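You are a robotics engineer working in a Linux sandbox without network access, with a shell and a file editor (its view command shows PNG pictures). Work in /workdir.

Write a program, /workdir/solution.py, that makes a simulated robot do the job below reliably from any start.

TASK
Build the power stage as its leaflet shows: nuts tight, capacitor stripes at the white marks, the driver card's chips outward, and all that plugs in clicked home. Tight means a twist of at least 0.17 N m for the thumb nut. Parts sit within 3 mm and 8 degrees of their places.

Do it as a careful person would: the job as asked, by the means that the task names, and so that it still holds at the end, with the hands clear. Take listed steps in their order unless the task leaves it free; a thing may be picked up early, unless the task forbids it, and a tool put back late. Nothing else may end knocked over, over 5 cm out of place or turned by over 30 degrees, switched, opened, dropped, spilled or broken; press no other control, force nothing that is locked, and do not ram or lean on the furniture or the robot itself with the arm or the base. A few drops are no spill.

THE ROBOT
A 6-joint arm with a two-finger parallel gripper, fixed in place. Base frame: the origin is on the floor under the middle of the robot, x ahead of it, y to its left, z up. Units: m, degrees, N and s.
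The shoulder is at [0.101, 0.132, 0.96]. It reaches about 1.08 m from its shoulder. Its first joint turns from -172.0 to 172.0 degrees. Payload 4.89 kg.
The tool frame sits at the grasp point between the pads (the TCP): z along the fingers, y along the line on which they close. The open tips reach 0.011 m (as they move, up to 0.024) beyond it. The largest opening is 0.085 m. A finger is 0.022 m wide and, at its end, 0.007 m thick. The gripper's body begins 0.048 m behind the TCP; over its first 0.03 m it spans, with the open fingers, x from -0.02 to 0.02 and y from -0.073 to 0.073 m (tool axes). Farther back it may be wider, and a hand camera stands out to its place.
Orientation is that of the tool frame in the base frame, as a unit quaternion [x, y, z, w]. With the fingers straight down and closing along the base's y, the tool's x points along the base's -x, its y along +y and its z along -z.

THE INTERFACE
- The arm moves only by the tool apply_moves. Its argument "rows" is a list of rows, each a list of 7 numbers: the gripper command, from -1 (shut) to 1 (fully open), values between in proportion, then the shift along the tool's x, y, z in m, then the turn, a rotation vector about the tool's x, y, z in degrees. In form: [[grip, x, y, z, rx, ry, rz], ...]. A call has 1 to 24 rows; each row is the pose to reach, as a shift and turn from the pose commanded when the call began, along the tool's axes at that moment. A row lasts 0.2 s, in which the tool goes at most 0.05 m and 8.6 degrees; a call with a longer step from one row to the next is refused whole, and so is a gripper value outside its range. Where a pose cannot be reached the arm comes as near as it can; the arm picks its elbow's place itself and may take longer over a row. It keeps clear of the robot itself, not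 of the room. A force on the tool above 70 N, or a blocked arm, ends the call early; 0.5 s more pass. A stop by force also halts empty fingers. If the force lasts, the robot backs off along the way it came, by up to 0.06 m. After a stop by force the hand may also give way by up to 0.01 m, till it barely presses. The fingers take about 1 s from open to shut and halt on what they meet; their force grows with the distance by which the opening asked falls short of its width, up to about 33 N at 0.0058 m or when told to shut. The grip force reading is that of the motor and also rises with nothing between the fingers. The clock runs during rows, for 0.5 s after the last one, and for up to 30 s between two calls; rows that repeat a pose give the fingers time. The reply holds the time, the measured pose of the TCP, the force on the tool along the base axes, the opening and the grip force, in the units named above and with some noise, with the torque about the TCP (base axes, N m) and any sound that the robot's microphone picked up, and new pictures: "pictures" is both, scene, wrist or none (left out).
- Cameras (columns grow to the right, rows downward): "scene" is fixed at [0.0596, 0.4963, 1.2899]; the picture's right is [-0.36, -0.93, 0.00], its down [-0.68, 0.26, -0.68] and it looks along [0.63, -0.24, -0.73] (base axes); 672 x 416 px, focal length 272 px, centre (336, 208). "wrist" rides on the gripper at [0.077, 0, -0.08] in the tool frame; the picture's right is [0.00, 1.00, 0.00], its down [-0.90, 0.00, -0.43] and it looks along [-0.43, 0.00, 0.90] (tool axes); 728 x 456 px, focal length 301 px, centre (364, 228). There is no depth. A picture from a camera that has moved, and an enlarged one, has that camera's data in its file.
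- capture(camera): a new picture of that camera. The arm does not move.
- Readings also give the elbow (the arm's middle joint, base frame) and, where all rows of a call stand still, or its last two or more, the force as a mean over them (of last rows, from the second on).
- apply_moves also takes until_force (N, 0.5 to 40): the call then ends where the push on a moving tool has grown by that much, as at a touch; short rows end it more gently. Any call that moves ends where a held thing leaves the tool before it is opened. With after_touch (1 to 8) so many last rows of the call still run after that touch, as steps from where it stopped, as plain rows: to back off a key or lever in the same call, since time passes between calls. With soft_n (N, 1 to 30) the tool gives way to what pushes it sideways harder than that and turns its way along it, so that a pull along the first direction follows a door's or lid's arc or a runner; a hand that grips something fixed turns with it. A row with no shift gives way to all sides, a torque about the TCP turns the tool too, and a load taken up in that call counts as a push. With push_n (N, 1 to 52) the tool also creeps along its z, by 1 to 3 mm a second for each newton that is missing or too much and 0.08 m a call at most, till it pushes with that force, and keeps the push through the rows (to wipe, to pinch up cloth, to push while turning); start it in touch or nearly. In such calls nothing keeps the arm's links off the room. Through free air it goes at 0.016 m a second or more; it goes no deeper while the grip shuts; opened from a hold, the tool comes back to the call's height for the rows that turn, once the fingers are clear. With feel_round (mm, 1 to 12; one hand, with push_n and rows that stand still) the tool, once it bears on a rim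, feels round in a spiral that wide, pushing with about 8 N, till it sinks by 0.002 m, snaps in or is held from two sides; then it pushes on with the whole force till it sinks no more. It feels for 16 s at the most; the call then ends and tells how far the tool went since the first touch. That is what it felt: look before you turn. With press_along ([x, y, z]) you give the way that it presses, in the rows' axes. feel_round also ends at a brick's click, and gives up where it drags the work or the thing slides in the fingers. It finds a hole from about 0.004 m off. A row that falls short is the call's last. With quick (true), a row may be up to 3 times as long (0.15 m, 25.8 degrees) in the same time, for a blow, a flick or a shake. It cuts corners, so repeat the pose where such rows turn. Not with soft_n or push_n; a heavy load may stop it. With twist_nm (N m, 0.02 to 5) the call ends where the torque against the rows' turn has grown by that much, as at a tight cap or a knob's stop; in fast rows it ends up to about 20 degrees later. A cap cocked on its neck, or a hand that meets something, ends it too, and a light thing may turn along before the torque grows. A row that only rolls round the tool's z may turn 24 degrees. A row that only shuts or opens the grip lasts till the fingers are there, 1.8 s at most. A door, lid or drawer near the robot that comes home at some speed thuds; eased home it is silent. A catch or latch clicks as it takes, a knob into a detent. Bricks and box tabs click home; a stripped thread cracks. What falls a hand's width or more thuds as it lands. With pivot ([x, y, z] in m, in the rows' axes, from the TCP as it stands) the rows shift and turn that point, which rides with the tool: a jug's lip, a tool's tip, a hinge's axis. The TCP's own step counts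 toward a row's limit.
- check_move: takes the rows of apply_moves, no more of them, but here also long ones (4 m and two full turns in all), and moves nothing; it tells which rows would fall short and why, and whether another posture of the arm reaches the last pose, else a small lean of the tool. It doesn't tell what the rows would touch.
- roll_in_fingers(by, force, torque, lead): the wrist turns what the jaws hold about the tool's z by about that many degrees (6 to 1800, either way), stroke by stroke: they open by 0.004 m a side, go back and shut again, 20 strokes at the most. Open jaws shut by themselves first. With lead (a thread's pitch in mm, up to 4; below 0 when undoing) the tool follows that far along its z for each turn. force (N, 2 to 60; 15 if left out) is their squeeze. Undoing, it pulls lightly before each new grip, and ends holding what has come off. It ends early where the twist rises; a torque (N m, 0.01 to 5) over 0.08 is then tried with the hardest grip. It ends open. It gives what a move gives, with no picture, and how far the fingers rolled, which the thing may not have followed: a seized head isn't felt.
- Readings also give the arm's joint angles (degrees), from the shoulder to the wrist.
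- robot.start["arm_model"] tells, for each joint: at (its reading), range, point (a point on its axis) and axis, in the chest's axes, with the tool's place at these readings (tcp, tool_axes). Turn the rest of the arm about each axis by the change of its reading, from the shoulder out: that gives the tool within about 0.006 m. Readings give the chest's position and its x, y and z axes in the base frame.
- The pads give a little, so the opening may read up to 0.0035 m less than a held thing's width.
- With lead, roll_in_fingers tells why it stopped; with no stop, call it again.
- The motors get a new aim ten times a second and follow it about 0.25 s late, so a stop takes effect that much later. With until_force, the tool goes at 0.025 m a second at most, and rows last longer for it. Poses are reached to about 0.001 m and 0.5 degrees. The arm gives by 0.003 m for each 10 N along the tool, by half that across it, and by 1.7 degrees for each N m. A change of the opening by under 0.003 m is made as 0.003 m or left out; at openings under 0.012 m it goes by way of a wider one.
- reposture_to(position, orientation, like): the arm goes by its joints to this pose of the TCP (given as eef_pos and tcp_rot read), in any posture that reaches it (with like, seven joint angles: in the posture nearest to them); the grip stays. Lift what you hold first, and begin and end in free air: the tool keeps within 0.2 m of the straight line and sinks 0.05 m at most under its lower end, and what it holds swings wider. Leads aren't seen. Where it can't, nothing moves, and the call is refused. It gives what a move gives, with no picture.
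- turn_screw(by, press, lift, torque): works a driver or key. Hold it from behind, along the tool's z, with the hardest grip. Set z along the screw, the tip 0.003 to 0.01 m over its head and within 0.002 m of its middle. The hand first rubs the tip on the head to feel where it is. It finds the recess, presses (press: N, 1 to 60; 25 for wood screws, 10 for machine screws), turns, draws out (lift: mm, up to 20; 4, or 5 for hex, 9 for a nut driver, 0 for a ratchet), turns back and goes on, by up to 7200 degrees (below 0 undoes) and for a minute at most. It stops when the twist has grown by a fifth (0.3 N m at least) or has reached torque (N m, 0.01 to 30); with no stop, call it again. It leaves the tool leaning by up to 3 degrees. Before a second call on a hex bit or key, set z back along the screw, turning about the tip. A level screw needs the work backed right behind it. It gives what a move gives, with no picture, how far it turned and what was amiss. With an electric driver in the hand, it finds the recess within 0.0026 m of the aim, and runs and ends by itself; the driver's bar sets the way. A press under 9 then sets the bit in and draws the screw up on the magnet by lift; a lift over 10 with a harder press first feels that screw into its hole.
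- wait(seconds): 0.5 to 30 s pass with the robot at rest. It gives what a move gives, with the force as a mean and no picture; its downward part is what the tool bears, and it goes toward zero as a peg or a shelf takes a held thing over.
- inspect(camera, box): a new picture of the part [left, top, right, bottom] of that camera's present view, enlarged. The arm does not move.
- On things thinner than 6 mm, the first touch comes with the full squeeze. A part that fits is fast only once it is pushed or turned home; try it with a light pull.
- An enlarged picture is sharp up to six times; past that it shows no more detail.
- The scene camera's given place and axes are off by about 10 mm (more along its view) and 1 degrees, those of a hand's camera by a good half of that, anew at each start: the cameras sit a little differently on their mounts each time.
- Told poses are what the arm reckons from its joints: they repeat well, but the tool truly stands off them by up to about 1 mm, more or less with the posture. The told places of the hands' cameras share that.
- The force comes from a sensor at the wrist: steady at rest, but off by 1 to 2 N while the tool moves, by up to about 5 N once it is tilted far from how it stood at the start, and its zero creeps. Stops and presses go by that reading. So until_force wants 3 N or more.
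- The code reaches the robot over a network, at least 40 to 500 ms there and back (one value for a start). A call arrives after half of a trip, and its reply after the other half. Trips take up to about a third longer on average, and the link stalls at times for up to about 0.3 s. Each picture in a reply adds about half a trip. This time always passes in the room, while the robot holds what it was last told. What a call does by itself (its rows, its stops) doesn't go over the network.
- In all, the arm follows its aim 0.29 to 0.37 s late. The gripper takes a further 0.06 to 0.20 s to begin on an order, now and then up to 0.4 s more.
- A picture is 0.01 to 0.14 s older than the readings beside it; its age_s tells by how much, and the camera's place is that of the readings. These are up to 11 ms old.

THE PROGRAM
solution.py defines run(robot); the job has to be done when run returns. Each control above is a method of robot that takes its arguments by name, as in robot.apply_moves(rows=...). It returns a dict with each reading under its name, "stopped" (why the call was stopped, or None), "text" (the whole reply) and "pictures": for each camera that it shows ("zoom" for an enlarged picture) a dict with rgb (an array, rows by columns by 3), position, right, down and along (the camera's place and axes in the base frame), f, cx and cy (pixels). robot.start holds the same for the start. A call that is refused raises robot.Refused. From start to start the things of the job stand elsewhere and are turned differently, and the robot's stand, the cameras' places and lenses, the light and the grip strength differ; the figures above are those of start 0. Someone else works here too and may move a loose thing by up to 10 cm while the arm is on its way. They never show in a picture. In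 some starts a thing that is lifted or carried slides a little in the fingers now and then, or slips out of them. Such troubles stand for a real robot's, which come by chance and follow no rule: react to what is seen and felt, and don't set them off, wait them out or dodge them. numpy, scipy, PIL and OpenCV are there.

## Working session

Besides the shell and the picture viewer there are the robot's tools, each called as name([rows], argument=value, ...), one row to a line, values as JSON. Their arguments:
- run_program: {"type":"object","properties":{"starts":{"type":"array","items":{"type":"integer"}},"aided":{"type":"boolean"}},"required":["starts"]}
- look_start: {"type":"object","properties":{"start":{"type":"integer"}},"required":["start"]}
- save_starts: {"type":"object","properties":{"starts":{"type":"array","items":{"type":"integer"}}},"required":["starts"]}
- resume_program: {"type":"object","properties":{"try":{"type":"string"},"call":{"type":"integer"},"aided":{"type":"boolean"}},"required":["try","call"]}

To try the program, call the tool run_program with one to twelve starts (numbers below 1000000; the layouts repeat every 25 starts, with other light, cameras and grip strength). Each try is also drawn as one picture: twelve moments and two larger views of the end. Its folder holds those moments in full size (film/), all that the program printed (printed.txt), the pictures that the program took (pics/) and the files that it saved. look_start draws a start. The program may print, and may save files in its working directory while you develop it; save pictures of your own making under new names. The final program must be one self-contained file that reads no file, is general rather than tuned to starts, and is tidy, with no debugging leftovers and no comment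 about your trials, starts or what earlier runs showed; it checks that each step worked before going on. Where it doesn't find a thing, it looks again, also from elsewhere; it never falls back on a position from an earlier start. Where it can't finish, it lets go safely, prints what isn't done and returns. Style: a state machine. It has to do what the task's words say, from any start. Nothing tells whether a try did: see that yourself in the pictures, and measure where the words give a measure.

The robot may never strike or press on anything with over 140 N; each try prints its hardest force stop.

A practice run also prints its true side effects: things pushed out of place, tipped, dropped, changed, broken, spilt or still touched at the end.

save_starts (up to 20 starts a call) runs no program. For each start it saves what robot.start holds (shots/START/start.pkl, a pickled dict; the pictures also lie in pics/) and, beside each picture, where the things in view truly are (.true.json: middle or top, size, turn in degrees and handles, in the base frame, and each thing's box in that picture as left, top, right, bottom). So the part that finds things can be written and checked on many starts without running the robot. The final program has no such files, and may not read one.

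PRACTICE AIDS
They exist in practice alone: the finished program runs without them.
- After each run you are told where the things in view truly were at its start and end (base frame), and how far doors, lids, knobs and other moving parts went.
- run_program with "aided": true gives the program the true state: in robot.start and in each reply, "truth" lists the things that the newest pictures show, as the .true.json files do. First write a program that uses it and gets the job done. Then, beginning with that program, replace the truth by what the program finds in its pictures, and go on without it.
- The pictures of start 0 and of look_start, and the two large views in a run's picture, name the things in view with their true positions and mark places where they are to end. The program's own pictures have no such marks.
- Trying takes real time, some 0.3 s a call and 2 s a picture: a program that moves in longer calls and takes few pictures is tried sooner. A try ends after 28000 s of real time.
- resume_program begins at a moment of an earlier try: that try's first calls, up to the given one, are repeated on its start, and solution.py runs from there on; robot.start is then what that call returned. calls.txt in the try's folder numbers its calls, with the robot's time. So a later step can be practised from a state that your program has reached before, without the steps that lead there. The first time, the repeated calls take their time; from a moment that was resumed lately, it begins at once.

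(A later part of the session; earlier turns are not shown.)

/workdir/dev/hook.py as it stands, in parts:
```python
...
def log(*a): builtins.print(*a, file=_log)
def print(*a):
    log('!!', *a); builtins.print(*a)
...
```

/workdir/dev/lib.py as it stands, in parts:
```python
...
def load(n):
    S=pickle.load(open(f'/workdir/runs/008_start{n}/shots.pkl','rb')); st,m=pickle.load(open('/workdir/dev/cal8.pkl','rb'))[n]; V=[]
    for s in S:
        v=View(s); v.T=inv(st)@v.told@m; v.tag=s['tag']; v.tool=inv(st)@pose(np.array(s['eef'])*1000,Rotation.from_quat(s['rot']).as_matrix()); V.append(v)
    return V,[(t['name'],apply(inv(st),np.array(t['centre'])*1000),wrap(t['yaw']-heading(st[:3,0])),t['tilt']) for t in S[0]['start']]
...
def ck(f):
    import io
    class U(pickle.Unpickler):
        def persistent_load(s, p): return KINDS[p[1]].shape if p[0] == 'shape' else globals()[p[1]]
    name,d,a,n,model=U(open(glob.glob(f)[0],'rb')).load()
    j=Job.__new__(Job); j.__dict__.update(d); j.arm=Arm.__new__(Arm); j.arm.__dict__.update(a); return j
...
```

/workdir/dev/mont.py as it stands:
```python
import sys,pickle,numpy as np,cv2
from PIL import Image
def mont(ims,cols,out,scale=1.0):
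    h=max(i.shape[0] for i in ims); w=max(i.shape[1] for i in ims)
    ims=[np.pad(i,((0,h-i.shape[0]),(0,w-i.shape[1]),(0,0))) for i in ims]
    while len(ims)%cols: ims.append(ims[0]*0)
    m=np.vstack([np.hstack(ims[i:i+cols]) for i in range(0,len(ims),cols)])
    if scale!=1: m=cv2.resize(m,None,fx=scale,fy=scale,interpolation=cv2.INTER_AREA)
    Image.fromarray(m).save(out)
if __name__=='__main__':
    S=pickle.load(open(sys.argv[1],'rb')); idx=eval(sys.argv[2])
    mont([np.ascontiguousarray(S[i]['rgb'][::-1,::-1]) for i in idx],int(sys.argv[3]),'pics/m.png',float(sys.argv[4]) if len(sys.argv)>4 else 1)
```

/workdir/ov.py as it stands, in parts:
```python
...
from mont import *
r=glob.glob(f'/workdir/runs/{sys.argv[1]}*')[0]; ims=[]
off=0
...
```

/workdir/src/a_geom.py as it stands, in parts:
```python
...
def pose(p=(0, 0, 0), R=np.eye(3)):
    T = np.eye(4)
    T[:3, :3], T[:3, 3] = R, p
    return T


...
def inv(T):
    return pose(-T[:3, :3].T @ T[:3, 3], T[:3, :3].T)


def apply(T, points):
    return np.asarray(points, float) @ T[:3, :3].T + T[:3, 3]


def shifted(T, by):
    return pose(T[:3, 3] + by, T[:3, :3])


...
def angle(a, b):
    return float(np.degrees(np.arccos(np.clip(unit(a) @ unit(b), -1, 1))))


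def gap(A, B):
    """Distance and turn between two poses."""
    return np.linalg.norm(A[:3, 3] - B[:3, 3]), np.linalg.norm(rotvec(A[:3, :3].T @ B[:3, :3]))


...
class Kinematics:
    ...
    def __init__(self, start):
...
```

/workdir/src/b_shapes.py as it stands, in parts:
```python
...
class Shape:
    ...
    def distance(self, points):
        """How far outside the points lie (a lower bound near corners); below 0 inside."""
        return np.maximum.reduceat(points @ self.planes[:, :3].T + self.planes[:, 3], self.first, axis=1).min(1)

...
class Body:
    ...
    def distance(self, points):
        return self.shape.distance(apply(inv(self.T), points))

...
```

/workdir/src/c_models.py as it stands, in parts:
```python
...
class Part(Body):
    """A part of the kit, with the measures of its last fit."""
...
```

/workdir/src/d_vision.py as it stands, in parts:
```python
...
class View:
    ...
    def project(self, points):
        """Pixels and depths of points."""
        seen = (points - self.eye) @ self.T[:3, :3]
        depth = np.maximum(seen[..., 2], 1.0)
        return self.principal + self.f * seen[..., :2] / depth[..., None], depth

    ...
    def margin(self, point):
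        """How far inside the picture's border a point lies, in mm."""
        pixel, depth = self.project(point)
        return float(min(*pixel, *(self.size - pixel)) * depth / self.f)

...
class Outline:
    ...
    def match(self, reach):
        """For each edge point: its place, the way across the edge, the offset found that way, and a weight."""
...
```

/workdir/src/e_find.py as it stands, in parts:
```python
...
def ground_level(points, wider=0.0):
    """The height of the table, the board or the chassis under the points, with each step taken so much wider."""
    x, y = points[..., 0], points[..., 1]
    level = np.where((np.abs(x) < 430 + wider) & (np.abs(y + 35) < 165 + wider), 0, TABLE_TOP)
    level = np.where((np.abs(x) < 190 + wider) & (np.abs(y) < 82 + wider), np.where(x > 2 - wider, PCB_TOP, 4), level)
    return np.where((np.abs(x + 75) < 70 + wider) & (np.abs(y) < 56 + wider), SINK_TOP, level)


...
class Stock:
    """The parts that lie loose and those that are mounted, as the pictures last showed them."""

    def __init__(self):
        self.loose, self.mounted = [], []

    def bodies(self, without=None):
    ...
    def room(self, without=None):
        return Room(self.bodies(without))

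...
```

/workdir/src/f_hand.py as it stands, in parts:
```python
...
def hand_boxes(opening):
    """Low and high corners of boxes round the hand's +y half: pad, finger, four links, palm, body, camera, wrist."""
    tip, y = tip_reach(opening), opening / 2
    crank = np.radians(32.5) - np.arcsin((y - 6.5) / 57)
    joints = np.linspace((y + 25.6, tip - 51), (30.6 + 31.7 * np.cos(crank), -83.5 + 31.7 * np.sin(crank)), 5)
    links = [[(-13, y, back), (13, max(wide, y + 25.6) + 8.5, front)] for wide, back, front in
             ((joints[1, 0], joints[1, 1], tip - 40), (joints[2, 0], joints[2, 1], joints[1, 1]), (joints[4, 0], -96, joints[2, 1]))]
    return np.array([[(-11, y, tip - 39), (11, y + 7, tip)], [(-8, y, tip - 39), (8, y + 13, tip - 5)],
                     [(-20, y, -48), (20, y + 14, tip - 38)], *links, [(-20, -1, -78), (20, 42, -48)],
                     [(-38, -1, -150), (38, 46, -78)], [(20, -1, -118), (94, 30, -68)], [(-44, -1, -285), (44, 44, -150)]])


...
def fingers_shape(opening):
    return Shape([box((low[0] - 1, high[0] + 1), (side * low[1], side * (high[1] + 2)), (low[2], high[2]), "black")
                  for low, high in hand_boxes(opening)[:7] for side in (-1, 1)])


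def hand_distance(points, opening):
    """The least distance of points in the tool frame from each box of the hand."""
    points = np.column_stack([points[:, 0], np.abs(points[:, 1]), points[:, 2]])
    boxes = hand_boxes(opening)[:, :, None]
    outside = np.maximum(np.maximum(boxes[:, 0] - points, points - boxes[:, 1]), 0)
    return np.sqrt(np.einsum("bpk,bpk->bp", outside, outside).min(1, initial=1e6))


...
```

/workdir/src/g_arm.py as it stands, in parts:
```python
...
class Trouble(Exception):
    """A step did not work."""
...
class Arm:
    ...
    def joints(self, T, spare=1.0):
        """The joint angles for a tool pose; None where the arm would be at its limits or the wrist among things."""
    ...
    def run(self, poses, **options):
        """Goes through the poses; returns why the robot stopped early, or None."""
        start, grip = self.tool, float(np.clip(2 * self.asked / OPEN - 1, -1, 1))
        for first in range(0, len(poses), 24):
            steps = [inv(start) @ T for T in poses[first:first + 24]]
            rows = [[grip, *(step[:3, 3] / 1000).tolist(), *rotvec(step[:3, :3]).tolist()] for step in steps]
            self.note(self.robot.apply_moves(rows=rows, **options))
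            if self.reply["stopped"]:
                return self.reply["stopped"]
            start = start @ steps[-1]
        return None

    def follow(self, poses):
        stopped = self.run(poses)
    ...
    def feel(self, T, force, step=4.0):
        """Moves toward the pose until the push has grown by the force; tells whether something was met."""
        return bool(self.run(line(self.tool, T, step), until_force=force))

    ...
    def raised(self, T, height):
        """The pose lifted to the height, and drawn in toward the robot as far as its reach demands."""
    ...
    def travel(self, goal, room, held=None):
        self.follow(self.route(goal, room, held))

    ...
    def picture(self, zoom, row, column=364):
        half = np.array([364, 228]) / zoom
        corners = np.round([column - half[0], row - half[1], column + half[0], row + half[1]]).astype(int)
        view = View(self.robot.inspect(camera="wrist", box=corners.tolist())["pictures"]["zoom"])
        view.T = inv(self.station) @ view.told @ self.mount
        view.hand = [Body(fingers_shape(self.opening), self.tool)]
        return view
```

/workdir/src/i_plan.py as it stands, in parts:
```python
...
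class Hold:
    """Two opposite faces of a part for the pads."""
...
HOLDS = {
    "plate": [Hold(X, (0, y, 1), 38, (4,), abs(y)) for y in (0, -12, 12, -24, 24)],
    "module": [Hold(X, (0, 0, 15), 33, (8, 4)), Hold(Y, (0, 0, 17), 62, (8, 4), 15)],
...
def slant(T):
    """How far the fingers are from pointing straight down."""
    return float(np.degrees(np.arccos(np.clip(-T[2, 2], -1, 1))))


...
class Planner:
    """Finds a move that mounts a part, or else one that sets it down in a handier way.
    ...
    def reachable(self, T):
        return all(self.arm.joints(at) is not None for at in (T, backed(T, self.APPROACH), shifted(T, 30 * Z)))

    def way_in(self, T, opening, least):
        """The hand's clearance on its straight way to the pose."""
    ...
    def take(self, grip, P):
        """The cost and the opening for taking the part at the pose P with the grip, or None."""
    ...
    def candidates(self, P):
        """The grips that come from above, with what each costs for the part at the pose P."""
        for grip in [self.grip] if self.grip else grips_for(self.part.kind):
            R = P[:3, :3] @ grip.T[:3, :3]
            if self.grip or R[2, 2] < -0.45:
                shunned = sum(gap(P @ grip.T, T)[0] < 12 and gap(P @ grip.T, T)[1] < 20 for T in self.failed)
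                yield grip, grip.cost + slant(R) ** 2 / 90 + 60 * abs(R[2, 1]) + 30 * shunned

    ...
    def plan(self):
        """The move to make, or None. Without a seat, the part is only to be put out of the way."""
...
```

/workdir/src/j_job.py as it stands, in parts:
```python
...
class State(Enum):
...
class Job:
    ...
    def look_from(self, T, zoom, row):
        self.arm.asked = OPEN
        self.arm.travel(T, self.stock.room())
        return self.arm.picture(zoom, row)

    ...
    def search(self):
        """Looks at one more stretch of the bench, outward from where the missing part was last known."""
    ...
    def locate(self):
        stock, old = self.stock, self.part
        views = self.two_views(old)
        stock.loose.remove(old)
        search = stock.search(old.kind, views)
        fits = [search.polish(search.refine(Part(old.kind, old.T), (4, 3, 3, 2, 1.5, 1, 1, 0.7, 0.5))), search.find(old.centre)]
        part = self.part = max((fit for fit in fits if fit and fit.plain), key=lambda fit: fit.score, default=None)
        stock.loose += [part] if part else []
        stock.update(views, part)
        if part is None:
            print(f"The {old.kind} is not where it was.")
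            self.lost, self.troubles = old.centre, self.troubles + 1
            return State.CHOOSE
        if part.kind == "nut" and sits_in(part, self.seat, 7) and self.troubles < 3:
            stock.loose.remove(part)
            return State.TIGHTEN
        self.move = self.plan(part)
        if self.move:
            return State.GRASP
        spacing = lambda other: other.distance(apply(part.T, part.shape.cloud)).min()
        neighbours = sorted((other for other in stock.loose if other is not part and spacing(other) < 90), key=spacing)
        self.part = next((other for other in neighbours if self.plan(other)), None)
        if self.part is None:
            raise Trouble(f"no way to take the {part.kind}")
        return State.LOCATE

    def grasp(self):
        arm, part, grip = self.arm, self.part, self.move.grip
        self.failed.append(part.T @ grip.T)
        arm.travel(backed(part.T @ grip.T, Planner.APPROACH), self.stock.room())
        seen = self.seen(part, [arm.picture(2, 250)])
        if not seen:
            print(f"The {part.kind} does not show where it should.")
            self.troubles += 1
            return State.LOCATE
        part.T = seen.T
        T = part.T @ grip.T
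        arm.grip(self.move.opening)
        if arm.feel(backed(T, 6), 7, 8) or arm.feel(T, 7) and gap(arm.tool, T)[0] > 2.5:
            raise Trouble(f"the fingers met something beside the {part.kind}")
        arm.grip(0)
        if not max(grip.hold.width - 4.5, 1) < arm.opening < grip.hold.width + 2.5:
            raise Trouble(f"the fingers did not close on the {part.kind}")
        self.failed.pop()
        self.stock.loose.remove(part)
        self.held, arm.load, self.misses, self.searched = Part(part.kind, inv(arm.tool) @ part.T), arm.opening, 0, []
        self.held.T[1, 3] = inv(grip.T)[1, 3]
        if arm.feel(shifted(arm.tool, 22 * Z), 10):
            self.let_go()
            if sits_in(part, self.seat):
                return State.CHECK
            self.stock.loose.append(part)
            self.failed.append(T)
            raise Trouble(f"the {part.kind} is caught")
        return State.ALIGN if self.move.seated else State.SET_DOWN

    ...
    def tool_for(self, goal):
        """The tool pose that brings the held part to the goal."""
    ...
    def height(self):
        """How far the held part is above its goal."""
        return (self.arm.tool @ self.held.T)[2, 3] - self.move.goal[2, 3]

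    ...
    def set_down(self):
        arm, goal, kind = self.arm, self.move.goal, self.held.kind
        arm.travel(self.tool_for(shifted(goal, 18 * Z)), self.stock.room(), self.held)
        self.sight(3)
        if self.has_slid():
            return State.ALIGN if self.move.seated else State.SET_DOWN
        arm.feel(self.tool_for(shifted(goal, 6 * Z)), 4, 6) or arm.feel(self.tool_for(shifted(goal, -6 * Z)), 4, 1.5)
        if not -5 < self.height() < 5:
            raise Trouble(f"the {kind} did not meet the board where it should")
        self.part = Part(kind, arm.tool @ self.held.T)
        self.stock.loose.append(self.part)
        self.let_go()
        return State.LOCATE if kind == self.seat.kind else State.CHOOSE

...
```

run_program(starts=[0,1,4,5,6,12])

```text
start 0: the program ran to its end; ended at 723 s after 384 calls; force stops 0; side effects: none; picture: runs/017_start0/film.png
truly, at the start (base frame, m): pink insulator plate middle [0.507, 0.762, 0.759], turned -45.0 degrees; white switching module middle [0.404, 0.652, 0.769], turned -41.0 degrees; pink insulator plate middle [0.454, 0.815, 0.759], turned -45.0 degrees; white switching module middle [0.295, 0.697, 0.769], turned -146.0 degrees; small square fan middle [0.348, 0.786, 0.78], turned -37.0 degrees; thumb nut middle [0.411, 0.526, 0.76], turned -86.0 degrees; thumb nut middle [0.479, 0.521, 0.77], turned -45.0 degrees; thumb nut middle [0.514, 0.486, 0.77], turned -45.0 degrees; thumb nut middle [0.569, 0.464, 0.76], turned -121.0 degrees; red bus bar middle [0.663, 0.373, 0.766], turned -45.0 degrees; blue bus bar middle [0.631, 0.341, 0.766], turned -45.0 degrees; striped capacitor middle [0.769, 0.286, 0.768], turned -153.0 degrees; striped capacitor middle [0.765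, 0.176, 0.767], turned -60.0 degrees; striped capacitor middle [0.933, 0.233, 0.768], turned 131.0 degrees; main transformer middle [0.909, 0.114, 0.762], turned -132.0 degrees; orange start relay middle [0.882, 0.179, 0.761], turned 39.0 degrees
truly, at the end (base frame, m): pink insulator plate middle [0.85, 0.34, 0.751], turned -75.0 degrees; white switching module middle [0.404, 0.652, 0.769], turned -41.0 degrees; pink insulator plate middle [0.595, 0.617, 0.797], turned -45.0 degrees; white switching module middle [0.295, 0.696, 0.769], turned -146.0 degrees; small square fan middle [0.348, 0.786, 0.78], turned -37.0 degrees; thumb nut middle [0.411, 0.526, 0.76], turned -86.0 degrees; thumb nut middle [0.479, 0.521, 0.77], turned -45.0 degrees; thumb nut middle [0.514, 0.486, 0.77], turned -45.0 degrees; thumb nut middle [0.569, 0.464, 0.76], turned -121.0 degrees; red bus bar middle [0.663, 0.373, 0.766], turned -45.0 degrees; blue bus bar middle [0.631, 0.341, 0.766], turned -45.0 degrees; striped capacitor middle [0.754, 0.287, 0.775], turned 86.0 degrees; striped capacitor middle [0.765, 0.176, 0.767], turned -60.0 degrees; striped capacitor middle [0.933, 0.233, 0.768], turned 131.0 degrees; main transformer middle [0.909, 0.114, 0.762], turned -132.0 degrees; orange start relay middle [0.882, 0.179, 0.761], turned 39.0 degrees
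Not done: plate, module, module, nut, nut, nut, nut, red bar, blue bar, capacitor, capacitor, capacitor, relay, transformer, card, fan.

start 1: the program ran to its end; ended at 623 s after 383 calls; force stops 0; side effects: none; picture: runs/017_start1/film.png
truly, at the start (base frame, m): pink insulator plate middle [0.507, 0.691, 0.759], turned -45.0 degrees; white switching module middle [0.342, 0.571, 0.769], turned -145.0 degrees; pink insulator plate middle [0.454, 0.744, 0.759], turned -45.0 degrees; white switching module middle [0.267, 0.658, 0.769], turned 145.0 degrees; small square fan middle [0.411, 0.818, 0.78], turned -89.0 degrees; thumb nut middle [0.404, 0.496, 0.76], turned -102.0 degrees; thumb nut middle [0.456, 0.455, 0.76], turned -106.0 degrees; thumb nut middle [0.479, 0.385, 0.756], turned -133.0 degrees; thumb nut middle [0.568, 0.405, 0.76], turned 10.0 degrees; red bus bar middle [0.663, 0.302, 0.766], turned -45.0 degrees; blue bus bar middle [0.631, 0.27, 0.766], turned -45.0 degrees; striped capacitor middle [0.698, 0.164, 0.767], turned 119.0 degrees; striped capacitor middle [0.791, 0.146, 0.775], turned -10.0 degrees; striped capacitor middle [0.871, 0.107, 0.768], turned 174.0 degrees; main transformer middle [0.825, 0.252, 0.778], turned -33.0 degrees; orange start relay middle [0.801, 0.064, 0.761], turned -65.0 degrees
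truly, at the end (base frame, m): pink insulator plate middle [0.427, 0.609, 0.751], turned -35.0 degrees; white switching module middle [0.32, 0.588, 0.769], turned 165.0 degrees; pink insulator plate middle [0.596, 0.546, 0.797], turned -45.0 degrees; white switching module middle [0.267, 0.658, 0.769], turned 145.0 degrees; small square fan middle [0.411, 0.818, 0.78], turned -89.0 degrees; thumb nut middle [0.395, 0.516, 0.76], turned -8.0 degrees; thumb nut middle [0.456, 0.455, 0.76], turned -106.0 degrees; thumb nut middle [0.478, 0.385, 0.756], turned -145.0 degrees; thumb nut middle [0.568, 0.405, 0.76], turned 10.0 degrees; red bus bar middle [0.663, 0.302, 0.766], turned -45.0 degrees; striped capacitor middle [0.698, 0.164, 0.767], turned 119.0 degrees; striped capacitor middle [0.791, 0.146, 0.775], turned -10.0 degrees; green driver card middle [0.931, 0.295, 0.776], turned -45.0 degrees; power chassis middle [0.67, 0.472, 0.793], turned -45.0 degrees; long kitting board middle [0.645, 0.447, 0.751], turned -45.0 degrees
Not done: plate, module, module, nut, nut, nut, nut, red bar, blue bar, capacitor, capacitor, capacitor, relay, transformer, card, fan.

start 4: the program ran to its end; ended at 721 s after 380 calls; force stops 0; side effects: none; picture: runs/017_start4/film.png
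truly, at the start (base frame, m): pink insulator plate middle [0.401, 0.726, 0.759], turned -45.0 degrees; white switching module middle [0.298, 0.617, 0.769], turned -41.0 degrees; pink insulator plate middle [0.348, 0.779, 0.759], turned -45.0 degrees; white switching module middle [0.249, 0.666, 0.769], turned -51.0 degrees; small square fan middle [0.159, 0.771, 0.752], turned -13.0 degrees; thumb nut middle [0.378, 0.634, 0.76], turned 89.0 degrees; thumb nut middle [0.373, 0.486, 0.77], turned -45.0 degrees; thumb nut middle [0.425, 0.457, 0.76], turned -144.0 degrees; thumb nut middle [0.408, 0.396, 0.759], turned -151.0 degrees; red bus bar middle [0.556, 0.337, 0.766], turned -45.0 degrees; blue bus bar middle [0.525, 0.305, 0.766], turned -45.0 degrees; striped capacitor middle [0.684, 0.289, 0.768], turned -89.0 degrees; striped capacitor middle [0.684, 0.181, 0.775], turned -10.0 degrees; striped capacitor middle [0.752, 0.126, 0.768], turned -125.0 degrees; main transformer middle [0.793, 0.078, 0.767], turned 168.0 degrees; orange start relay middle [0.828, 0.217, 0.761], turned 169.0 degrees
truly, at the end (base frame, m): pink insulator plate middle [0.754, 0.23, 0.751], turned 105.0 degrees; white switching module middle [0.298, 0.617, 0.769], turned -41.0 degrees; pink insulator plate middle [0.489, 0.581, 0.797], turned -45.0 degrees; white switching module middle [0.249, 0.666, 0.769], turned -51.0 degrees; small square fan middle [0.159, 0.771, 0.752], turned -13.0 degrees; thumb nut middle [0.378, 0.634, 0.76], turned 89.0 degrees; thumb nut middle [0.373, 0.486, 0.77], turned -45.0 degrees; thumb nut middle [0.425, 0.457, 0.76], turned -144.0 degrees; thumb nut middle [0.407, 0.398, 0.759], turned 170.0 degrees; red bus bar middle [0.557, 0.337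, 0.766], turned -45.0 degrees; blue bus bar middle [0.525, 0.305, 0.766], turned -45.0 degrees; striped capacitor middle [0.648, 0.252, 0.775], turned 74.0 degrees; striped capacitor middle [0.659, 0.178, 0.775], turned 33.0 degrees; striped capacitor middle [0.752, 0.126, 0.768], turned -125.0 degrees; main transformer middle [0.793, 0.078, 0.767], turned 168.0 degrees; orange start relay middle [0.754, 0.316, 0.765], turned -75.0 degrees
SET_DOWN: the capacitor did not meet the board where it should
Not done: plate, module, module, nut, nut, nut, nut, red bar, blue bar, capacitor, capacitor, capacitor, relay, transformer, card, fan.

start 5: the program ran to its end; ended at 695 s after 377 calls; force stops 0; side effects: none; picture: runs/017_start5/film.png
truly, at the start (base frame, m): pink insulator plate middle [0.472, 0.655, 0.759], turned -45.0 degrees; white switching module middle [0.362, 0.511, 0.769], turned -91.0 degrees; pink insulator plate middle [0.419, 0.709, 0.759], turned -45.0 degrees; white switching module middle [0.343, 0.626, 0.769], turned -60.0 degrees; small square fan middle [0.243, 0.675, 0.77], turned -47.0 degrees; thumb nut middle [0.408, 0.45, 0.77], turned -45.0 degrees; thumb nut middle [0.476, 0.436, 0.76], turned 120.0 degrees; thumb nut middle [0.505, 0.397, 0.76], turned 134.0 degrees; thumb nut middle [0.544, 0.329, 0.76], turned -112.0 degrees; red bus bar middle [0.627, 0.267, 0.766], turned -45.0 degrees; blue bus bar middle [0.578, 0.22, 0.759], turned 119.0 degrees; striped capacitor middle [0.743, 0.207, 0.767], turned 161.0 degrees; striped capacitor middle [0.803, 0.172, 0.767], turned 127.0 degrees; striped capacitor middle [0.926, 0.162, 0.767], turned 76.0 degrees; main transformer middle [0.841, 0.002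, 0.762], turned -144.0 degrees; orange start relay middle [0.844, 0.078, 0.761], turned 140.0 degrees
truly, at the end (base frame, m): pink insulator plate middle [0.56, 0.511, 0.797], turned -45.0 degrees; white switching module middle [0.362, 0.511, 0.769], turned -90.0 degrees; pink insulator plate middle [0.729, 0.107, 0.751], turned -75.0 degrees; white switching module middle [0.343, 0.626, 0.769], turned -60.0 degrees; small square fan middle [0.243, 0.675, 0.77], turned -47.0 degrees; thumb nut middle [0.408, 0.45, 0.77], turned -45.0 degrees; thumb nut middle [0.479, 0.438, 0.76], turned 65.0 degrees; thumb nut middle [0.508, 0.4, 0.76], turned 79.0 degrees; thumb nut middle [0.547, 0.327, 0.76], turned -57.0 degrees; red bus bar middle [0.627, 0.267, 0.766], turned -45.0 degrees; blue bus bar middle [0.578, 0.22, 0.759], turned 119.0 degrees; striped capacitor middle [0.729, 0.191, 0.775], turned 135.0 degrees; striped capacitor middle [0.871, 0.239, 0.775], turned -21.0 degrees; striped capacitor middle [0.926, 0.164, 0.768], turned 76.0 degrees; main transformer middle [0.841, 0.002, 0.762], turned -144.0 degrees; orange start relay middle [0.844, 0.078, 0.761], turned 140.0 degrees
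The capacitor does not show where it should.
The capacitor is not where it was.
Not done: plate, module, module, nut, nut, nut, nut, red bar, blue bar, capacitor, capacitor, capacitor, relay, transformer, card, fan.

start 6: the program ran to its end; ended at 686 s after 384 calls; force stops 0; side effects: none; picture: runs/017_start6/film.png
truly, at the start (base frame, m): pink insulator plate middle [0.436, 0.691, 0.759], turned -45.0 degrees; white switching module middle [0.334, 0.581, 0.769], turned -41.0 degrees; pink insulator plate middle [0.383, 0.744, 0.759], turned -45.0 degrees; white switching module middle [0.284, 0.631, 0.769], turned -51.0 degrees; small square fan middle [0.222, 0.726, 0.777], turned -166.0 degrees; thumb nut middle [0.378, 0.535, 0.76], turned 175.0 degrees; thumb nut middle [0.425, 0.477, 0.76], turned -91.0 degrees; thumb nut middle [0.443, 0.415, 0.77], turned -45.0 degrees; thumb nut middle [0.493, 0.383, 0.76], turned -106.0 degrees; red bus bar middle [0.592, 0.302, 0.766], turned -45.0 degrees; blue bus bar middle [0.52, 0.262, 0.756], turned -83.0 degrees; striped capacitor middle [0.627, 0.102, 0.758], turned -127.0 degrees; striped capacitor middle [0.72, 0.146, 0.775], turned -10.0 degrees; striped capacitor middle [0.844, 0.041, 0.758], turned -79.0 degrees; main transformer middle [0.774, 0.275, 0.772], turned 15.0 degrees; orange start relay middle [0.73, 0.205, 0.761], turned 138.0 degrees
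truly, at the end (base frame, m): pink insulator plate middle [0.525, 0.546, 0.797], turned -45.0 degrees; white switching module middle [0.334, 0.581, 0.769], turned -41.0 degrees; pink insulator plate middle [0.83, 0.151, 0.751], turned -75.0 degrees; white switching module middle [0.284, 0.631, 0.769], turned -51.0 degrees; small square fan middle [0.222, 0.727, 0.777], turned -166.0 degrees; thumb nut middle [0.378, 0.535, 0.76], turned 175.0 degrees; thumb nut middle [0.425, 0.477, 0.76], turned -91.0 degrees; thumb nut middle [0.443, 0.415, 0.77], turned -45.0 degrees; thumb nut middle [0.493, 0.383, 0.76], turned -106.0 degrees; red bus bar middle [0.592, 0.302, 0.766], turned -45.0 degrees; blue bus bar middle [0.52, 0.262, 0.756], turned -83.0 degrees; striped capacitor middle [0.627, 0.102, 0.758], turned -127.0 degrees; striped capacitor middle [0.723, 0.13, 0.775], turned -35.0 degrees; striped capacitor middle [0.844, 0.041, 0.758], turned -79.0 degrees; main transformer middle [0.774, 0.275, 0.772], turned 15.0 degrees; orange start relay middle [0.73, 0.205, 0.761], turned 138.0 degrees
Not done: plate, module, module, nut, nut, nut, nut, red bar, blue bar, capacitor, capacitor, capacitor, relay, transformer, card, fan.

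start 12: the program ran to its end; ended at 727 s after 374 calls; force stops 0; side effects: none; picture: runs/017_start12/film.png
truly, at the start (base frame, m): pink insulator plate middle [0.401, 0.726, 0.759], turned -45.0 degrees; white switching module middle [0.273, 0.612, 0.769], turned -46.0 degrees; pink insulator plate middle [0.348, 0.779, 0.759], turned -45.0 degrees; white switching module middle [0.191, 0.704, 0.769], turned 35.0 degrees; small square fan middle [0.26, 0.869, 0.752], turned -112.0 degrees; thumb nut middle [0.284, 0.528, 0.76], turned 134.0 degrees; thumb nut middle [0.421, 0.485, 0.76], turned -106.0 degrees; thumb nut middle [0.452, 0.429, 0.76], turned 107.0 degrees; thumb nut middle [0.432, 0.388, 0.76], turned 115.0 degrees; red bus bar middle [0.556, 0.338, 0.766], turned -45.0 degrees; blue bus bar middle [0.525, 0.306, 0.766], turned -45.0 degrees; striped capacitor middle [0.621, 0.241, 0.768], turned -112.0 degrees; striped capacitor middle [0.664, 0.164, 0.768], turned 131.0 degrees; striped capacitor middle [0.807, 0.109, 0.762], turned 174.0 degrees; main transformer middle [0.73, 0.337, 0.772], turned -149.0 degrees; orange start relay middle [0.597, 0.154, 0.754], turned -126.0 degrees
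truly, at the end (base frame, m): pink insulator plate middle [0.766, 0.221, 0.751], turned -75.0 degrees; white switching module middle [0.273, 0.612, 0.769], turned -46.0 degrees; pink insulator plate middle [0.489, 0.581, 0.797], turned -45.0 degrees; white switching module middle [0.191, 0.704, 0.769], turned 35.0 degrees; small square fan middle [0.26, 0.869, 0.752], turned -112.0 degrees; thumb nut middle [0.284, 0.528, 0.76], turned 134.0 degrees; thumb nut middle [0.421, 0.485, 0.76], turned -106.0 degrees; thumb nut middle [0.452, 0.429, 0.76], turned 107.0 degrees; thumb nut middle [0.432, 0.388, 0.76], turned 115.0 degrees; red bus bar middle [0.556, 0.338, 0.766], turned -45.0 degrees; blue bus bar middle [0.525, 0.306, 0.766], turned -45.0 degrees; striped capacitor middle [0.621, 0.241, 0.768], turned -112.0 degrees; striped capacitor middle [0.681, 0.157, 0.775], turned -155.0 degrees; striped capacitor middle [0.807, 0.109, 0.762], turned 174.0 degrees; main transformer middle [0.744, 0.307, 0.778], turned 105.0 degrees; orange start relay middle [0.597, 0.154, 0.754], turned -126.0 degrees
SET_DOWN: the part slipped in the fingers
Not done: plate, module, module, nut, nut, nut, nut, red bar, blue bar, capacitor, capacitor, capacitor, relay, transformer, card, fan.
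```

```bash
cd /workdir && grep -v "settle\|'until_force': 7" runs/017_start0/log.txt | sed -n 5,48p | cut -c1-200; grep -B8 -A6 '^!! SET' runs/017_start12/log.txt runs/017_start4/log.txt -h | cut -c1-220
```

```text
   #19 apply_moves {} p[ 414.65 -151.83  424.98] F[-0.    0.14 -0.7 ] w85.3  {'out of reach, approached as far as the arm can': 'row 7 (row 7: joint 3 at its end (1 is at the shoulder); short by 0.006
    transformer [ 471. -133.   13.] 93; card [310.  61.  27.] 2; capacitor [ 326. -190.   19.] 90; capacitor [404. -33.  18.] 89; capacitor [ 251. -111.   18.] 86; module [-264. -110.   19.] 0; module
#20 t33 CHOOSE 
#20 t33 LOCATE plate
   plate [-344.65   39.42    9.38] tilt 0.3 e0.97 c2.88 -> w38 o52 0>0 cost 11 goal [-105.    0.   46.]
#24 t60 GRASP plate
   seen plate #26 ok d[-0.32  0.17  0.05] r0.0 e0.99 c2.95 a4.82
   #31 apply_moves {'until_force': 10} p[-345.05   39.89   50.38] F[ 0.07 -0.49 -0.6 ] w37.9  
   w38.0 held [ 0.28 -0.01 -0.07] r[-0.01  0.28  0.37] at [-344.97   39.59    9.43]
#31 t74 ALIGN plate
   sight #33 moved [-0.27 -0.47  0.15] r[ 0.07  0.26 -0.27] e0.83
   offset [-0.18  0.2  -0.04]
   sight #35 moved [-0.07  0.04 -0.29] r[ 0.04 -0.04 -0.04] e0.82
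   offset [-0.14  0.25  0.11]
#38 t84 INSERT plate
   #39 apply_moves {'until_force': 6} p[-105.78   -0.3    69.28] F[ 0.07 -0.07  0.3 ] w37.9  
   let go at [-105.41   -0.19   49.87] r[  0.14   0.09 179.79]
#41 t91 CHECK plate
   seen plate #42 ok d[-0.12 -0.17  0.41] r0.4 e0.97 c2.93 a4.88
#42 t91 CHOOSE plate
#42 t91 LOCATE plate
   plate [-269.6    39.41    9.45] tilt 0.2 e0.96 c2.85 -> w38 o52 0>0 cost 58 goal [270. -15.   0.]
#46 t99 GRASP plate
   seen plate #48 ok d[-0.58  0.16  0.07] r0.0 e0.99 c2.98 a5.02
   #53 apply_moves {'until_force': 10} p[-270.66   39.99   49.38] F[ 0.07 -0.49 -0.6 ] w37.9  
   w38.0 held [-0.17  0.05 -0.55] r[0.14 0.13 0.24] at [-270.18   39.57    9.52]
#53 t114 SET_DOWN plate
   sight #55 moved [-0.29 -0.11 -0.31] r[ 0.02  0.19 -0.1 ] e0.80
   #56 apply_moves {'until_force': 4} p[268.94 -15.56  24.58] F[ 0.28 -0.14 -0.2 ] w37.9  
   #57 apply_moves {'until_force': 4} p[269.57 -15.2   23.48] F[ 0.14 -0.42  0.5 ] w37.9 stopped in row 5: F was asked; the commanded pose now lies on the row's line, as far along as the tool got 
   let go at [269.83 -14.76   4.73] r[ -0.01   0.15 -30.  ]
#59 t126 LOCATE plate
#63 t132 LOCATE plate
   card [309.59  61.34  26.2 ] tilt 3.2 e0.90 c1.79 -> w5 o19 31>60 cost 60 goal [356.  -76.5  30. ]
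#67 t138 GRASP plate
   seen card #69 ok d[ 0.48 -0.11  0.03] r0.0 e0.86 c2.01 a1.04
   #74 apply_moves {'until_force': 10} p[301.72  59.51  77.78] F[0.85 0.43 0.5 ] w6.0  
   w6.0 held [ 0.24  0.16 -0.42] r[ 0.14  0.2  -0.09] at [310.07  61.23  26.23]
#74 t153 SET_DOWN plate
   sight #77 moved [0.81 0.59 0.22] r[-0.25 -0.13  0.16] e0.77
   #78 apply_moves {'until_force': 4} p[300.63 -74.41  44.08] F[1.62 1.77 2.5 ] w6.0  
   #79 apply_moves {'until_force': 4} p[300.56 -74.49  37.68] F[1.84 1.98 3.  ] w6.0 stopped in row 8: F was asked; the commanded pose now lies on the row's line, as far along as the tool got 
   let go at [356.52 -76.77  30.26] r[-127.07    0.13  127.19]
#81 t168 CHOOSE plate
#279 t531 GRASP plate
   seen capacitor #281 ok d[0.18 0.11 0.01] r0.0 e0.91 c2.69 a1.14
   #283 apply_moves {'until_force': 7} p[ 315.3  -165.77   57.36] F[0.07 0.21 0.4 ] w49.0  
   #284 apply_moves {'until_force': 7} p[ 315.65 -165.27   51.66] F[-0.42  0.    0.3 ] w49.0  
   #286 apply_moves {'until_force': 10} p[ 315.58 -165.34   73.26] F[-0.21 -0.07 -0.4 ] w33.8  
   w34.0 held [0.26 0.02 0.38] r[0.03 0.29 0.33] at [ 315.68 -165.24   25.73]
#286 t548 SET_DOWN plate
   #287 apply_moves {} p[ 313.89 -164.21   77.16] F[-3.04  0.78  6.9 ] w0.0 stopped in row 1: the held thing left the tool; the commanded pose is now the measured one 
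!! SET_DOWN: the part slipped in the fingers
#287 t549 RECOVER plate
   #288 apply_moves {} p[ 313.82 -164.28   77.26] F[-2.9   0.78  6.5 ] w0.0  
   #289 apply_moves {'until_force': 15} p[ 314.88 -165.06  119.46] F[ 0.07 -0.21 -0.8 ] w0.0  
#289 t553 CHOOSE plate
#289 t553 LOCATE plate
#293 t558 LOCATE plate
--
   #135 apply_moves {'until_force': 7} p[253.2  -55.67  36.49] F[ 1.13 -0.14 -0.2 ] w49.2  
   #136 apply_moves {'until_force': 7} p[250.51 -56.81  31.29] F[ 0.64 -0.21 -0.3 ] w49.2  
   #138 apply_moves {'until_force': 10} p[250.72 -56.74  53.29] F[ 0.64 -0.63 -1.4 ] w34.8  
   w35.0 held [0.62 0.04 0.14] r[ 0.09  0.11 -0.  ] at [240.46 -68.24  17.22]
#138 t281 SET_DOWN plate
   sight #140 moved [-0.22  0.82  0.06] r[-0.27 -0.05  0.07] e0.94
   #141 apply_moves {'until_force': 4} p[229.71 -50.49  47.29] F[ 0.64  0.5  -2.5 ] w34.8  
   #142 apply_moves {'until_force': 4} p[229.85 -50.21  46.99] F[ 0.56  1.27 -3.1 ] w34.8 stopped in row 2: F was asked; the commanded pose now lies on the row's line, as far along as the tool got 
!! SET_DOWN: the capacitor did not meet the board where it should
#142 t289 RECOVER plate
   #144 apply_moves {'until_force': 25} p[229.29 -50.63  67.19] F[ 1.06  0.64 -3.2 ] w34.8  
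#144 t292 PUT_ASIDE plate
   #146 apply_moves {'until_force': 4} p[ 239.98 -119.55   42.89] F[-0.    0.14  0.3 ] w34.8 stopped in row 21: F was asked; the commanded pose now lies on the row's line, as far along as the tool got 
   let go at [ 210.72 -103.48   15.39] r[ 89.21 -51.62 147.42]
#148 t304 CHOOSE plate
```

```bash
cd /workdir && cat > /tmp/a.py <<'E'
exec(open('/workdir/dev/lib.py').read())
j=ck('/workdir/runs/017_start0/ck0046.pkl')
P=Planner(j.arm,j.stock,j.part,j.seat)
for g,c in P.candidates(j.part.T):
    for S in P.same:
        goal=pose(j.seat.place)@S
        if slant(goal@g.T)>30: continue
        T=shifted(goal@g.T,3.5*Z)
        pts=apply(inv(T),P.room.points)
        print(g.hold.centre,T[:3,3],T[:3,0].round(),P.take(g,j.part.T),P.reachable(T),round(P.way_in(T,44,-5),2),hand_distance(pts,44).round(1))
print(hand_boxes(44).round(1).reshape(-1,6))
E
python3 /tmp/a.py; grep -A12 "LOCATE plate" runs/013_start0/log.txt | grep "plate \[\|let go" 
```

```text
(0, 0, 1) [-45.      0.     69.112] [0. 1. 0.] None False 0.26 [ 11.1   7.4  19.9   0.3  22.6  33.9  34.5  61.5  58.3 132.9]
(0, 0, 1) [-45.      0.     69.112] [-0. -1.  0.] None True 0.26 [ 11.1   7.4  19.9   0.3  22.6  33.9  34.5  61.5  58.3 132.9]
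(0, 0, 1) [-45.      0.     69.112] [ 0. -1.  0.] (0, 52) True 0.26 [ 11.1   7.4  19.9   0.3  22.6  33.9  34.5  61.5  58.3 132.9]
(0, 0, 1) [-45.      0.     69.112] [0. 1. 0.] (0, 52) False 0.26 [ 11.1   7.4  19.9   0.3  22.6  33.9  34.5  61.5  58.3 132.9]
(0, -12, 1) [-45.    -12.     69.112] [0. 1. 0.] None False 0.26 [ 11.1   7.4  19.9   0.3  22.6  33.9  34.5  61.5  57.8 132.9]
(0, -12, 1) [-45.     12.     69.112] [-0. -1.  0.] None True 0.26 [ 11.1   7.4  19.9   0.3  22.6  33.9  34.5  61.5  57.8 132.9]
(0, -12, 1) [-45.    -12.     69.112] [ 0. -1.  0.] (0, 52) True 0.26 [ 11.1   7.4  19.9   0.3  22.6  33.9  34.5  61.5  61.1 132.9]
(0, -12, 1) [-45.     12.     69.112] [0. 1. 0.] (0, 52) False 0.26 [ 11.1   7.4  19.9   0.3  22.6  33.9  34.5  61.5  61.1 132.9]
(0, 12, 1) [-45.     12.     69.112] [0. 1. 0.] None False 0.26 [ 11.1   7.4  19.9   0.3  22.6  33.9  34.5  61.5  61.1 132.9]
(0, 12, 1) [-45.    -12.     69.112] [-0. -1.  0.] None True 0.26 [ 11.1   7.4  19.9   0.3  22.6  33.9  34.5  61.5  61.1 132.9]
(0, 12, 1) [-45.     12.     69.112] [ 0. -1.  0.] (0, 52) True 0.26 [ 11.1   7.4  19.9   0.3  22.6  33.9  34.5  61.5  57.8 132.9]
(0, 12, 1) [-45.    -12.     69.112] [0. 1. 0.] (0, 52) False 0.26 [ 11.1   7.4  19.9   0.3  22.6  33.9  34.5  61.5  57.8 132.9]
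(0, -24, 1) [-45.    -24.     69.112] [0. 1. 0.] None False 0.26 [ 11.1   7.4  19.9   0.3  22.6  33.9  34.5  61.5  57.8 132.9]
(0, -24, 1) [-45.     24.     69.112] [-0. -1.  0.] None True 0.26 [ 11.1   7.4  19.9   0.3  22.6  33.9  34.5  61.5  57.8 132.9]
(0, -24, 1) [-45.    -24.     69.112] [ 0. -1.  0.] (0, 52) True 0.26 [ 11.1   7.4  19.9   0.3  22.6  33.9  34.5  61.5  65.8 132.9]
(0, -24, 1) [-45.     24.     69.112] [0. 1. 0.] (0, 52) False 0.26 [ 11.1   7.4  19.9   0.3  22.6  33.9  34.5  61.5  65.8 132.9]
(0, 24, 1) [-45.     24.     69.112] [0. 1. 0.] None False 0.26 [ 11.1   7.4  19.9   0.3  22.6  33.9  34.5  61.5  65.8 132.9]
(0, 24, 1) [-45.    -24.     69.112] [-0. -1.  0.] None True 0.26 [ 11.1   7.4  19.9   0.3  22.6  33.9  34.5  61.5  65.8 132.9]
(0, 24, 1) [-45.     24.     69.112] [ 0. -1.  0.] (0, 52) True 0.26 [ 11.1   7.4  19.9   0.3  22.6  33.9  34.5  61.5  57.8 132.9]
(0, 24, 1) [-45.    -24.     69.112] [0. 1. 0.] (0, 52) False 0.26 [ 11.1   7.4  19.9   0.3  22.6  33.9  34.5  61.5  57.8 132.9]
[[ -11.    22.   -17.1   11.    29.    21.9]
 [  -8.    22.   -17.1    8.    35.    16.9]
 [ -20.    22.   -48.    20.    36.   -16.1]
 [ -13.    22.   -40.5   13.    59.4  -18.1]
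 [ -13.    22.   -51.8   13.    62.8  -40.5]
 [ -13.    22.   -96.    13.    69.5  -51.8]
 [ -20.    -1.   -78.    20.    42.   -48. ]
 [ -38.    -1.  -150.    38.    46.   -78. ]
 [  20.    -1.  -118.    94.    30.   -68. ]
 [ -44.    -1.  -285.    44.    44.  -150. ]]
   plate [-269.54   39.26    9.12] tilt 0.4 e0.96 c2.88 -> w38 o52 0>0 cost 11 goal [-45.   0.  46.]
   let go at [-44.99   0.65  50.54] r[ 0.4   0.07 -0.16]
```

```bash
cd /workdir && cat > dev/ed.py <<'E'
def sub(f,a,b,n=1):
    f='/workdir/'+f; s=open(f).read(); assert s.count(a)>=1,(f,a); open(f,'w').write(s.replace(a,b) if n==0 else s.replace(a,b,n))
A,B,C,D,E,F,G,H,I,J=['src/'+n+'.py' for n in 'a_geom b_shapes c_models d_vision e_find f_hand g_arm h_eyes i_plan j_job'.split()]
E
python3 - <<'E'
exec(open('/workdir/dev/ed.py').read())
sub(F,'''((joints[1, 0], joints[1, 1], tip - 40), (joints[2, 0], joints[2, 1], joints[1, 1]), (joints[4, 0], -96, joints[2, 1]))]''',
'''((joints[1, 0], joints[1, 1], tip - 44), (joints[2, 0], joints[2, 1], joints[1, 1]), (joints[4, 0], -96, joints[2, 1]))]
    links.append([(-13, y, tip - 44), (13, y + 30, tip - 40)])''')
sub(F,'pad, finger, four links, palm','pad, finger, five links, palm')
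sub(F,'hand_boxes(opening)[:7]','hand_boxes(opening)[:8]')
sub(G,'''                return self.reply["stopped"]
            start = start @ steps[-1]
''','''                return self.reply["stopped"]
            start = start @ steps[-1]
            if not options and gap(self.tool, start)[0] > 25:
                return "it fell short"
''')
sub(I,'''[Hold(X, (0, y, 1), 38, (4,), abs(y)) for''','''[Hold(X, (0, y, 1), 38, (4, 1.5, -0.8), abs(y)) for''')
sub(J,'self.arm.travel(T, self.stock.room())\n        return self.arm.picture(zoom, row)','self.arm.travel(self.arm.raised(T, 0), self.stock.room())\n        return self.arm.picture(zoom, row)')
sub(J,'''        if self.move:
            return State.GRASP
        spacing = lambda other: other.distance(apply(part.T, part.shape.cloud)).min()
        neighbours = sorted((other for other in stock.loose if other is not part and spacing(other) < 90), key=spacing)
        self.part = next((other for other in neighbours if self.plan(other)), None)
        if self.part is None:
            raise Trouble(f"no way to take the {part.kind}")
        return State.LOCATE
''','''        if self.move:
            return State.GRASP
        self.part = self.in_the_way(part)
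        return State.LOCATE

    def in_the_way(self, part):
        """A loose neighbour that has to be moved before the part can be taken."""
        spacing = lambda other: other.distance(apply(part.T, part.shape.cloud)).min()
        near = sorted((other for other in self.stock.loose if other is not part and spacing(other) < 90), key=spacing)
        near = [other for other in near if other.kind not in ("plate", "card")]
        for away in [[other] for other in near] + [near]:
            stock = Stock([other for other in self.stock.loose if other not in away], self.stock.mounted)
            if Planner(self.arm, stock, part, self.seat if part.kind == self.seat.kind else None).plan():
                for other in filter(self.plan, away):
                    return other
        raise Trouble(f"no way to take the {part.kind}")
''')
sub(E,'''    def __init__(self):
        self.loose, self.mounted = [], []
''','''    def __init__(self, loose=(), mounted=()):
        self.loose, self.mounted = list(loose), list(mounted)
''')
sub(J,'''            raise Trouble(f"the fingers met something beside the {part.kind}")
''','''            raise Trouble(f"the fingers met something beside the {part.kind}")
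        if part.top - ground_level(part.centre) < 4:
            arm.feel(shifted(T, -7 * Z), 5, 1.5)
''')
sub(J,'''        arm.feel(self.tool_for(shifted(goal, 6 * Z)), 4, 6) or arm.feel(self.tool_for(shifted(goal, -6 * Z)), 4, 1.5)
        if not -5 < self.height() < 5:
''','''        arm.feel(self.tool_for(shifted(goal, 6 * Z)), 6, 6)
        for force in (4, 6, 7):
            if self.height() > 2.2:
                arm.feel(self.tool_for(shifted(goal, -6 * Z)), force, 1.5)
        if not -5 < self.height() < 6:
''')
E
cat > rep.py <<'E'
"""rep.py RUN : troubles of each start"""
import sys,glob,re
for r in sorted(glob.glob(f'/workdir/runs/{sys.argv[1]}*'),key=lambda r:int(r.split('start')[1])):
    L=open(r+'/log.txt').read().splitlines(); cur=''; out=[]; wi=[]
    for l in L:
        if l.startswith('#'): cur=l
        elif l.startswith('!!'): out.append(f"  {cur.split()[0]} {' '.join(cur.split()[3:])}: {l[3:110]}")
        elif 'feel_round' in l: wi.append(cur.split()[0]+cur.split()[-1][:5])
    print(r.split('/')[-1],cur,'| work_in',' '.join(wi)); print('\n'.join(out[:int(sys.argv[2]) if len(sys.argv)>2 else 7]+(['  ...',out[-1]] if len(out)>7 else [])))
E
cat > lg.py <<'E'
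"""lg.py RUN from to [all]: log excerpt"""
import sys,glob,re
r=glob.glob(f'/workdir/runs/{sys.argv[1]}')[0]; a,b=int(sys.argv[2]),int(sys.argv[3]); n=0
for l in open(r+'/log.txt').read().splitlines():
    m=re.match(r'#(\d+)',l)
    if m: n=int(m[1])
    if a<=n<=b:
        if len(sys.argv)<5 and ('settle' in l or 'CHOOSE' in l or (re.search(r"until_force': (7|10)}",l) and 'stopped' not in l)): continue
        l=re.sub(r"; the commanded pose.*?($|\{)",r" \1",l).replace('apply_moves ','').replace("'until_force'",'uf').replace('stopped in row','row')
        print(re.sub(r' +',' ',l)[:210])
E
cat > /tmp/a.py <<'E'
exec(open('/workdir/dev/lib.py').read())
for n in (0,1,4,5,6,12):
    j=ck(f'/workdir/runs/017_start{n}/ck002*.pkl' if 0 else sorted(glob.glob(f'/workdir/runs/017_start{n}/ck*.pkl'))[2]); j.failed=[]
    out=[]
    for seat in j.seats:
        ps=[p for p in j.stock.loose if p.kind==seat.kind]
        if not ps: out.append(seat.kind+' MISSING'); continue
        j.seat=seat; p=min(ps,key=j.effort); m=j.plan(p)
        if m and not m.seated:
            p.T=m.goal; m2=j.plan(p)
            if m2 and not m2.seated: p.T=m2.goal; m2=j.plan(p); out.append('+')
            out.append(f'{seat.kind[:3]} {m.cost:.0f}>{m2 and m2.seated and round(m2.cost)}')
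        else: out.append(f'{seat.kind[:3]} {m and round(m.cost)}')
        j.stock.loose.remove(p); j.stock.mounted.append(Part(seat.kind,pose(seat.place)))
    print(n,', '.join(out))
E
time python3 /tmp/a.py
```

```text
0 pla 8, pla 8, mod 0, mod 0, nut 0, nut 0, nut 54, nut 71, red 8, blu 8, cap 36>0, cap 41>0, cap 42>0, rel 50>0, tra 42>0, car 24, fan 3
1 pla 9, pla None, mod 1, mod 1, nut 59, nut 66, nut 67, nut 74, red 8, blu 8, cap 0, cap 42>0, cap 42>0, rel 49>0, tra 1, car 12, +, fan 12>3
4 pla 8, pla 9, mod 0, mod 2, nut 0, nut 53, nut 59, nut 73, red 8, blu 9, cap 0, cap 41>0, cap 45>0, rel 54>0, transformer MISSING, car 6, +, fan 9>2
5 pla 8, pla 8, mod 0, mod 1, nut 0, nut 55, nut 61, nut 62, red 8, blu 58>8, cap 36>0, cap 36>0, cap 39>0, rel 47>0, tra 53>0, car 5, fan 43>3
6 pla 9, pla 10, mod 0, mod 1, nut 0, nut 53, nut 68, nut 70, red 9, blu 102>8, cap 1, cap 36>0, cap 42>0, rel 48>0, tra 38>0, car 4, +, fan 54>2
12 pla 8, pla 9, mod 0, mod 1, nut 57, nut 65, nut 66, nut 77, red 8, blu 8, cap 30>0, cap 39>0, cap 40>0, +, rel 83>0, tra 41>0, car 5, +, fan 6>2
real	0m45.790s
user	0m45.342s
sys	0m0.428s
```

```bash
cd /workdir && cat > /tmp/a.py <<'E'
exec(open('/workdir/dev/lib.py').read())
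ims=[]
for n in (4,13,0,2):
    V,T=load(n); f=[t for t in T if 'fan' in t[0]][0]; print(n,f)
    c=f[1]
    L=sorted([v for v in V if v.margin(c)>40],key=lambda v:v.project(c)[1]/v.f)[:2]
    for v in L:
        p,d=v.project(c); r=int(50*v.f/d); x,y=p.astype(int)
        im=np.pad(v.rgb,((r,r),(r,r),(0,0)))[y:y+2*r,x:x+2*r][::-1,::-1]
        im=(255*(im/255.)**0.6).astype(np.uint8)
        ims.append(cv2.resize(im,(380,380),interpolation=cv2.INTER_CUBIC))
mont(ims,4,'/workdir/pics/m.png',1)
j=ck(sorted(glob.glob(f'/workdir/runs/017_start1/ck*.pkl'))[2]); 
print([(p.centre,angle(p.T[:3,2],Z)) for p in j.stock.loose if p.kind=='plate'])
E
python3 /tmp/a.py; python3 lg.py 017_start1 20 60 | grep -v "sight\|offset"
```

```text
4 ('small square fan', array([-472.634, -100.16 ,    2.234]), 32.14266674187371, 90)
13 ('small square fan', array([-469.308,  -29.164,    1.246]), -141.9847300155824, 90)
0 ('small square fan', array([-400.128,  -56.459,   29.638]), 8.27791266122162, 0)
2 ('small square fan', array([-422.23 ,  -67.588,   30.536]), -134.74616405449024, 0)
[(array([-269.671,   39.919,    9.561]), 179.0873107398854), (array([-345.206,   40.199,    9.518]), 1.0536217436173314)]
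#20 t30 LOCATE plate
 plate [-345.21 40.2 9.52] tilt 1.1 e0.87 c2.95 -> w38 o52 1>0 cost 11 goal [-105. 0. 46.]
#24 t59 GRASP plate
 seen plate #26 ok d[-0.09 -0. 0.06] r0.0 e0.98 c2.99 a4.83
 w38.0 held [-0.44 -0.14 0.13] r[-0.4 -0.32 0.34] at [-345.3 40.2 9.58]
#31 t72 ALIGN plate
#38 t82 INSERT plate
 #39 {uf: 6} p[-104.52 1. 69.11] F[-0.35 -0.07 1.3 ] w38.1 
 let go at [-104.84 0.28 49.66] r[ 0.2 0.33 -179.87]
#41 t89 CHECK plate
 seen plate #42 ok d[0.05 0.35 0.81] r0.3 e0.99 c2.91 a4.83
#42 t89 LOCATE plate
 plate [-270.07 40.09 9.4 ] tilt 1.1 e0.86 c2.92 -> w38 o52 1>0 cost 28 goal [-270. -75. 0.]
#46 t94 GRASP plate
 seen plate #48 ok d[-0.39 -0.17 0.09] r0.0 e0.95 c2.94 a5.04
 w38.0 held [ 0.44 -0.05 0.5 ] r[-0.15 -0.01 -0.06] at [-270.45 39.92 9.48]
#53 t108 SET_DOWN plate
 #56 {uf: 4} p[-269.19 -74.9 26.11] F[-0.71 0. 0.2 ] w38.1 
 #57 {uf: 4} p[-268.9 -74.61 23.21] F[-0.07 -0.21 0.8 ] w38.1 row 5: F was asked 
 let go at [-269.56 -74.79 3.31] r[-0.09 -0.09 9.93]
#59 t116 LOCATE plate
```

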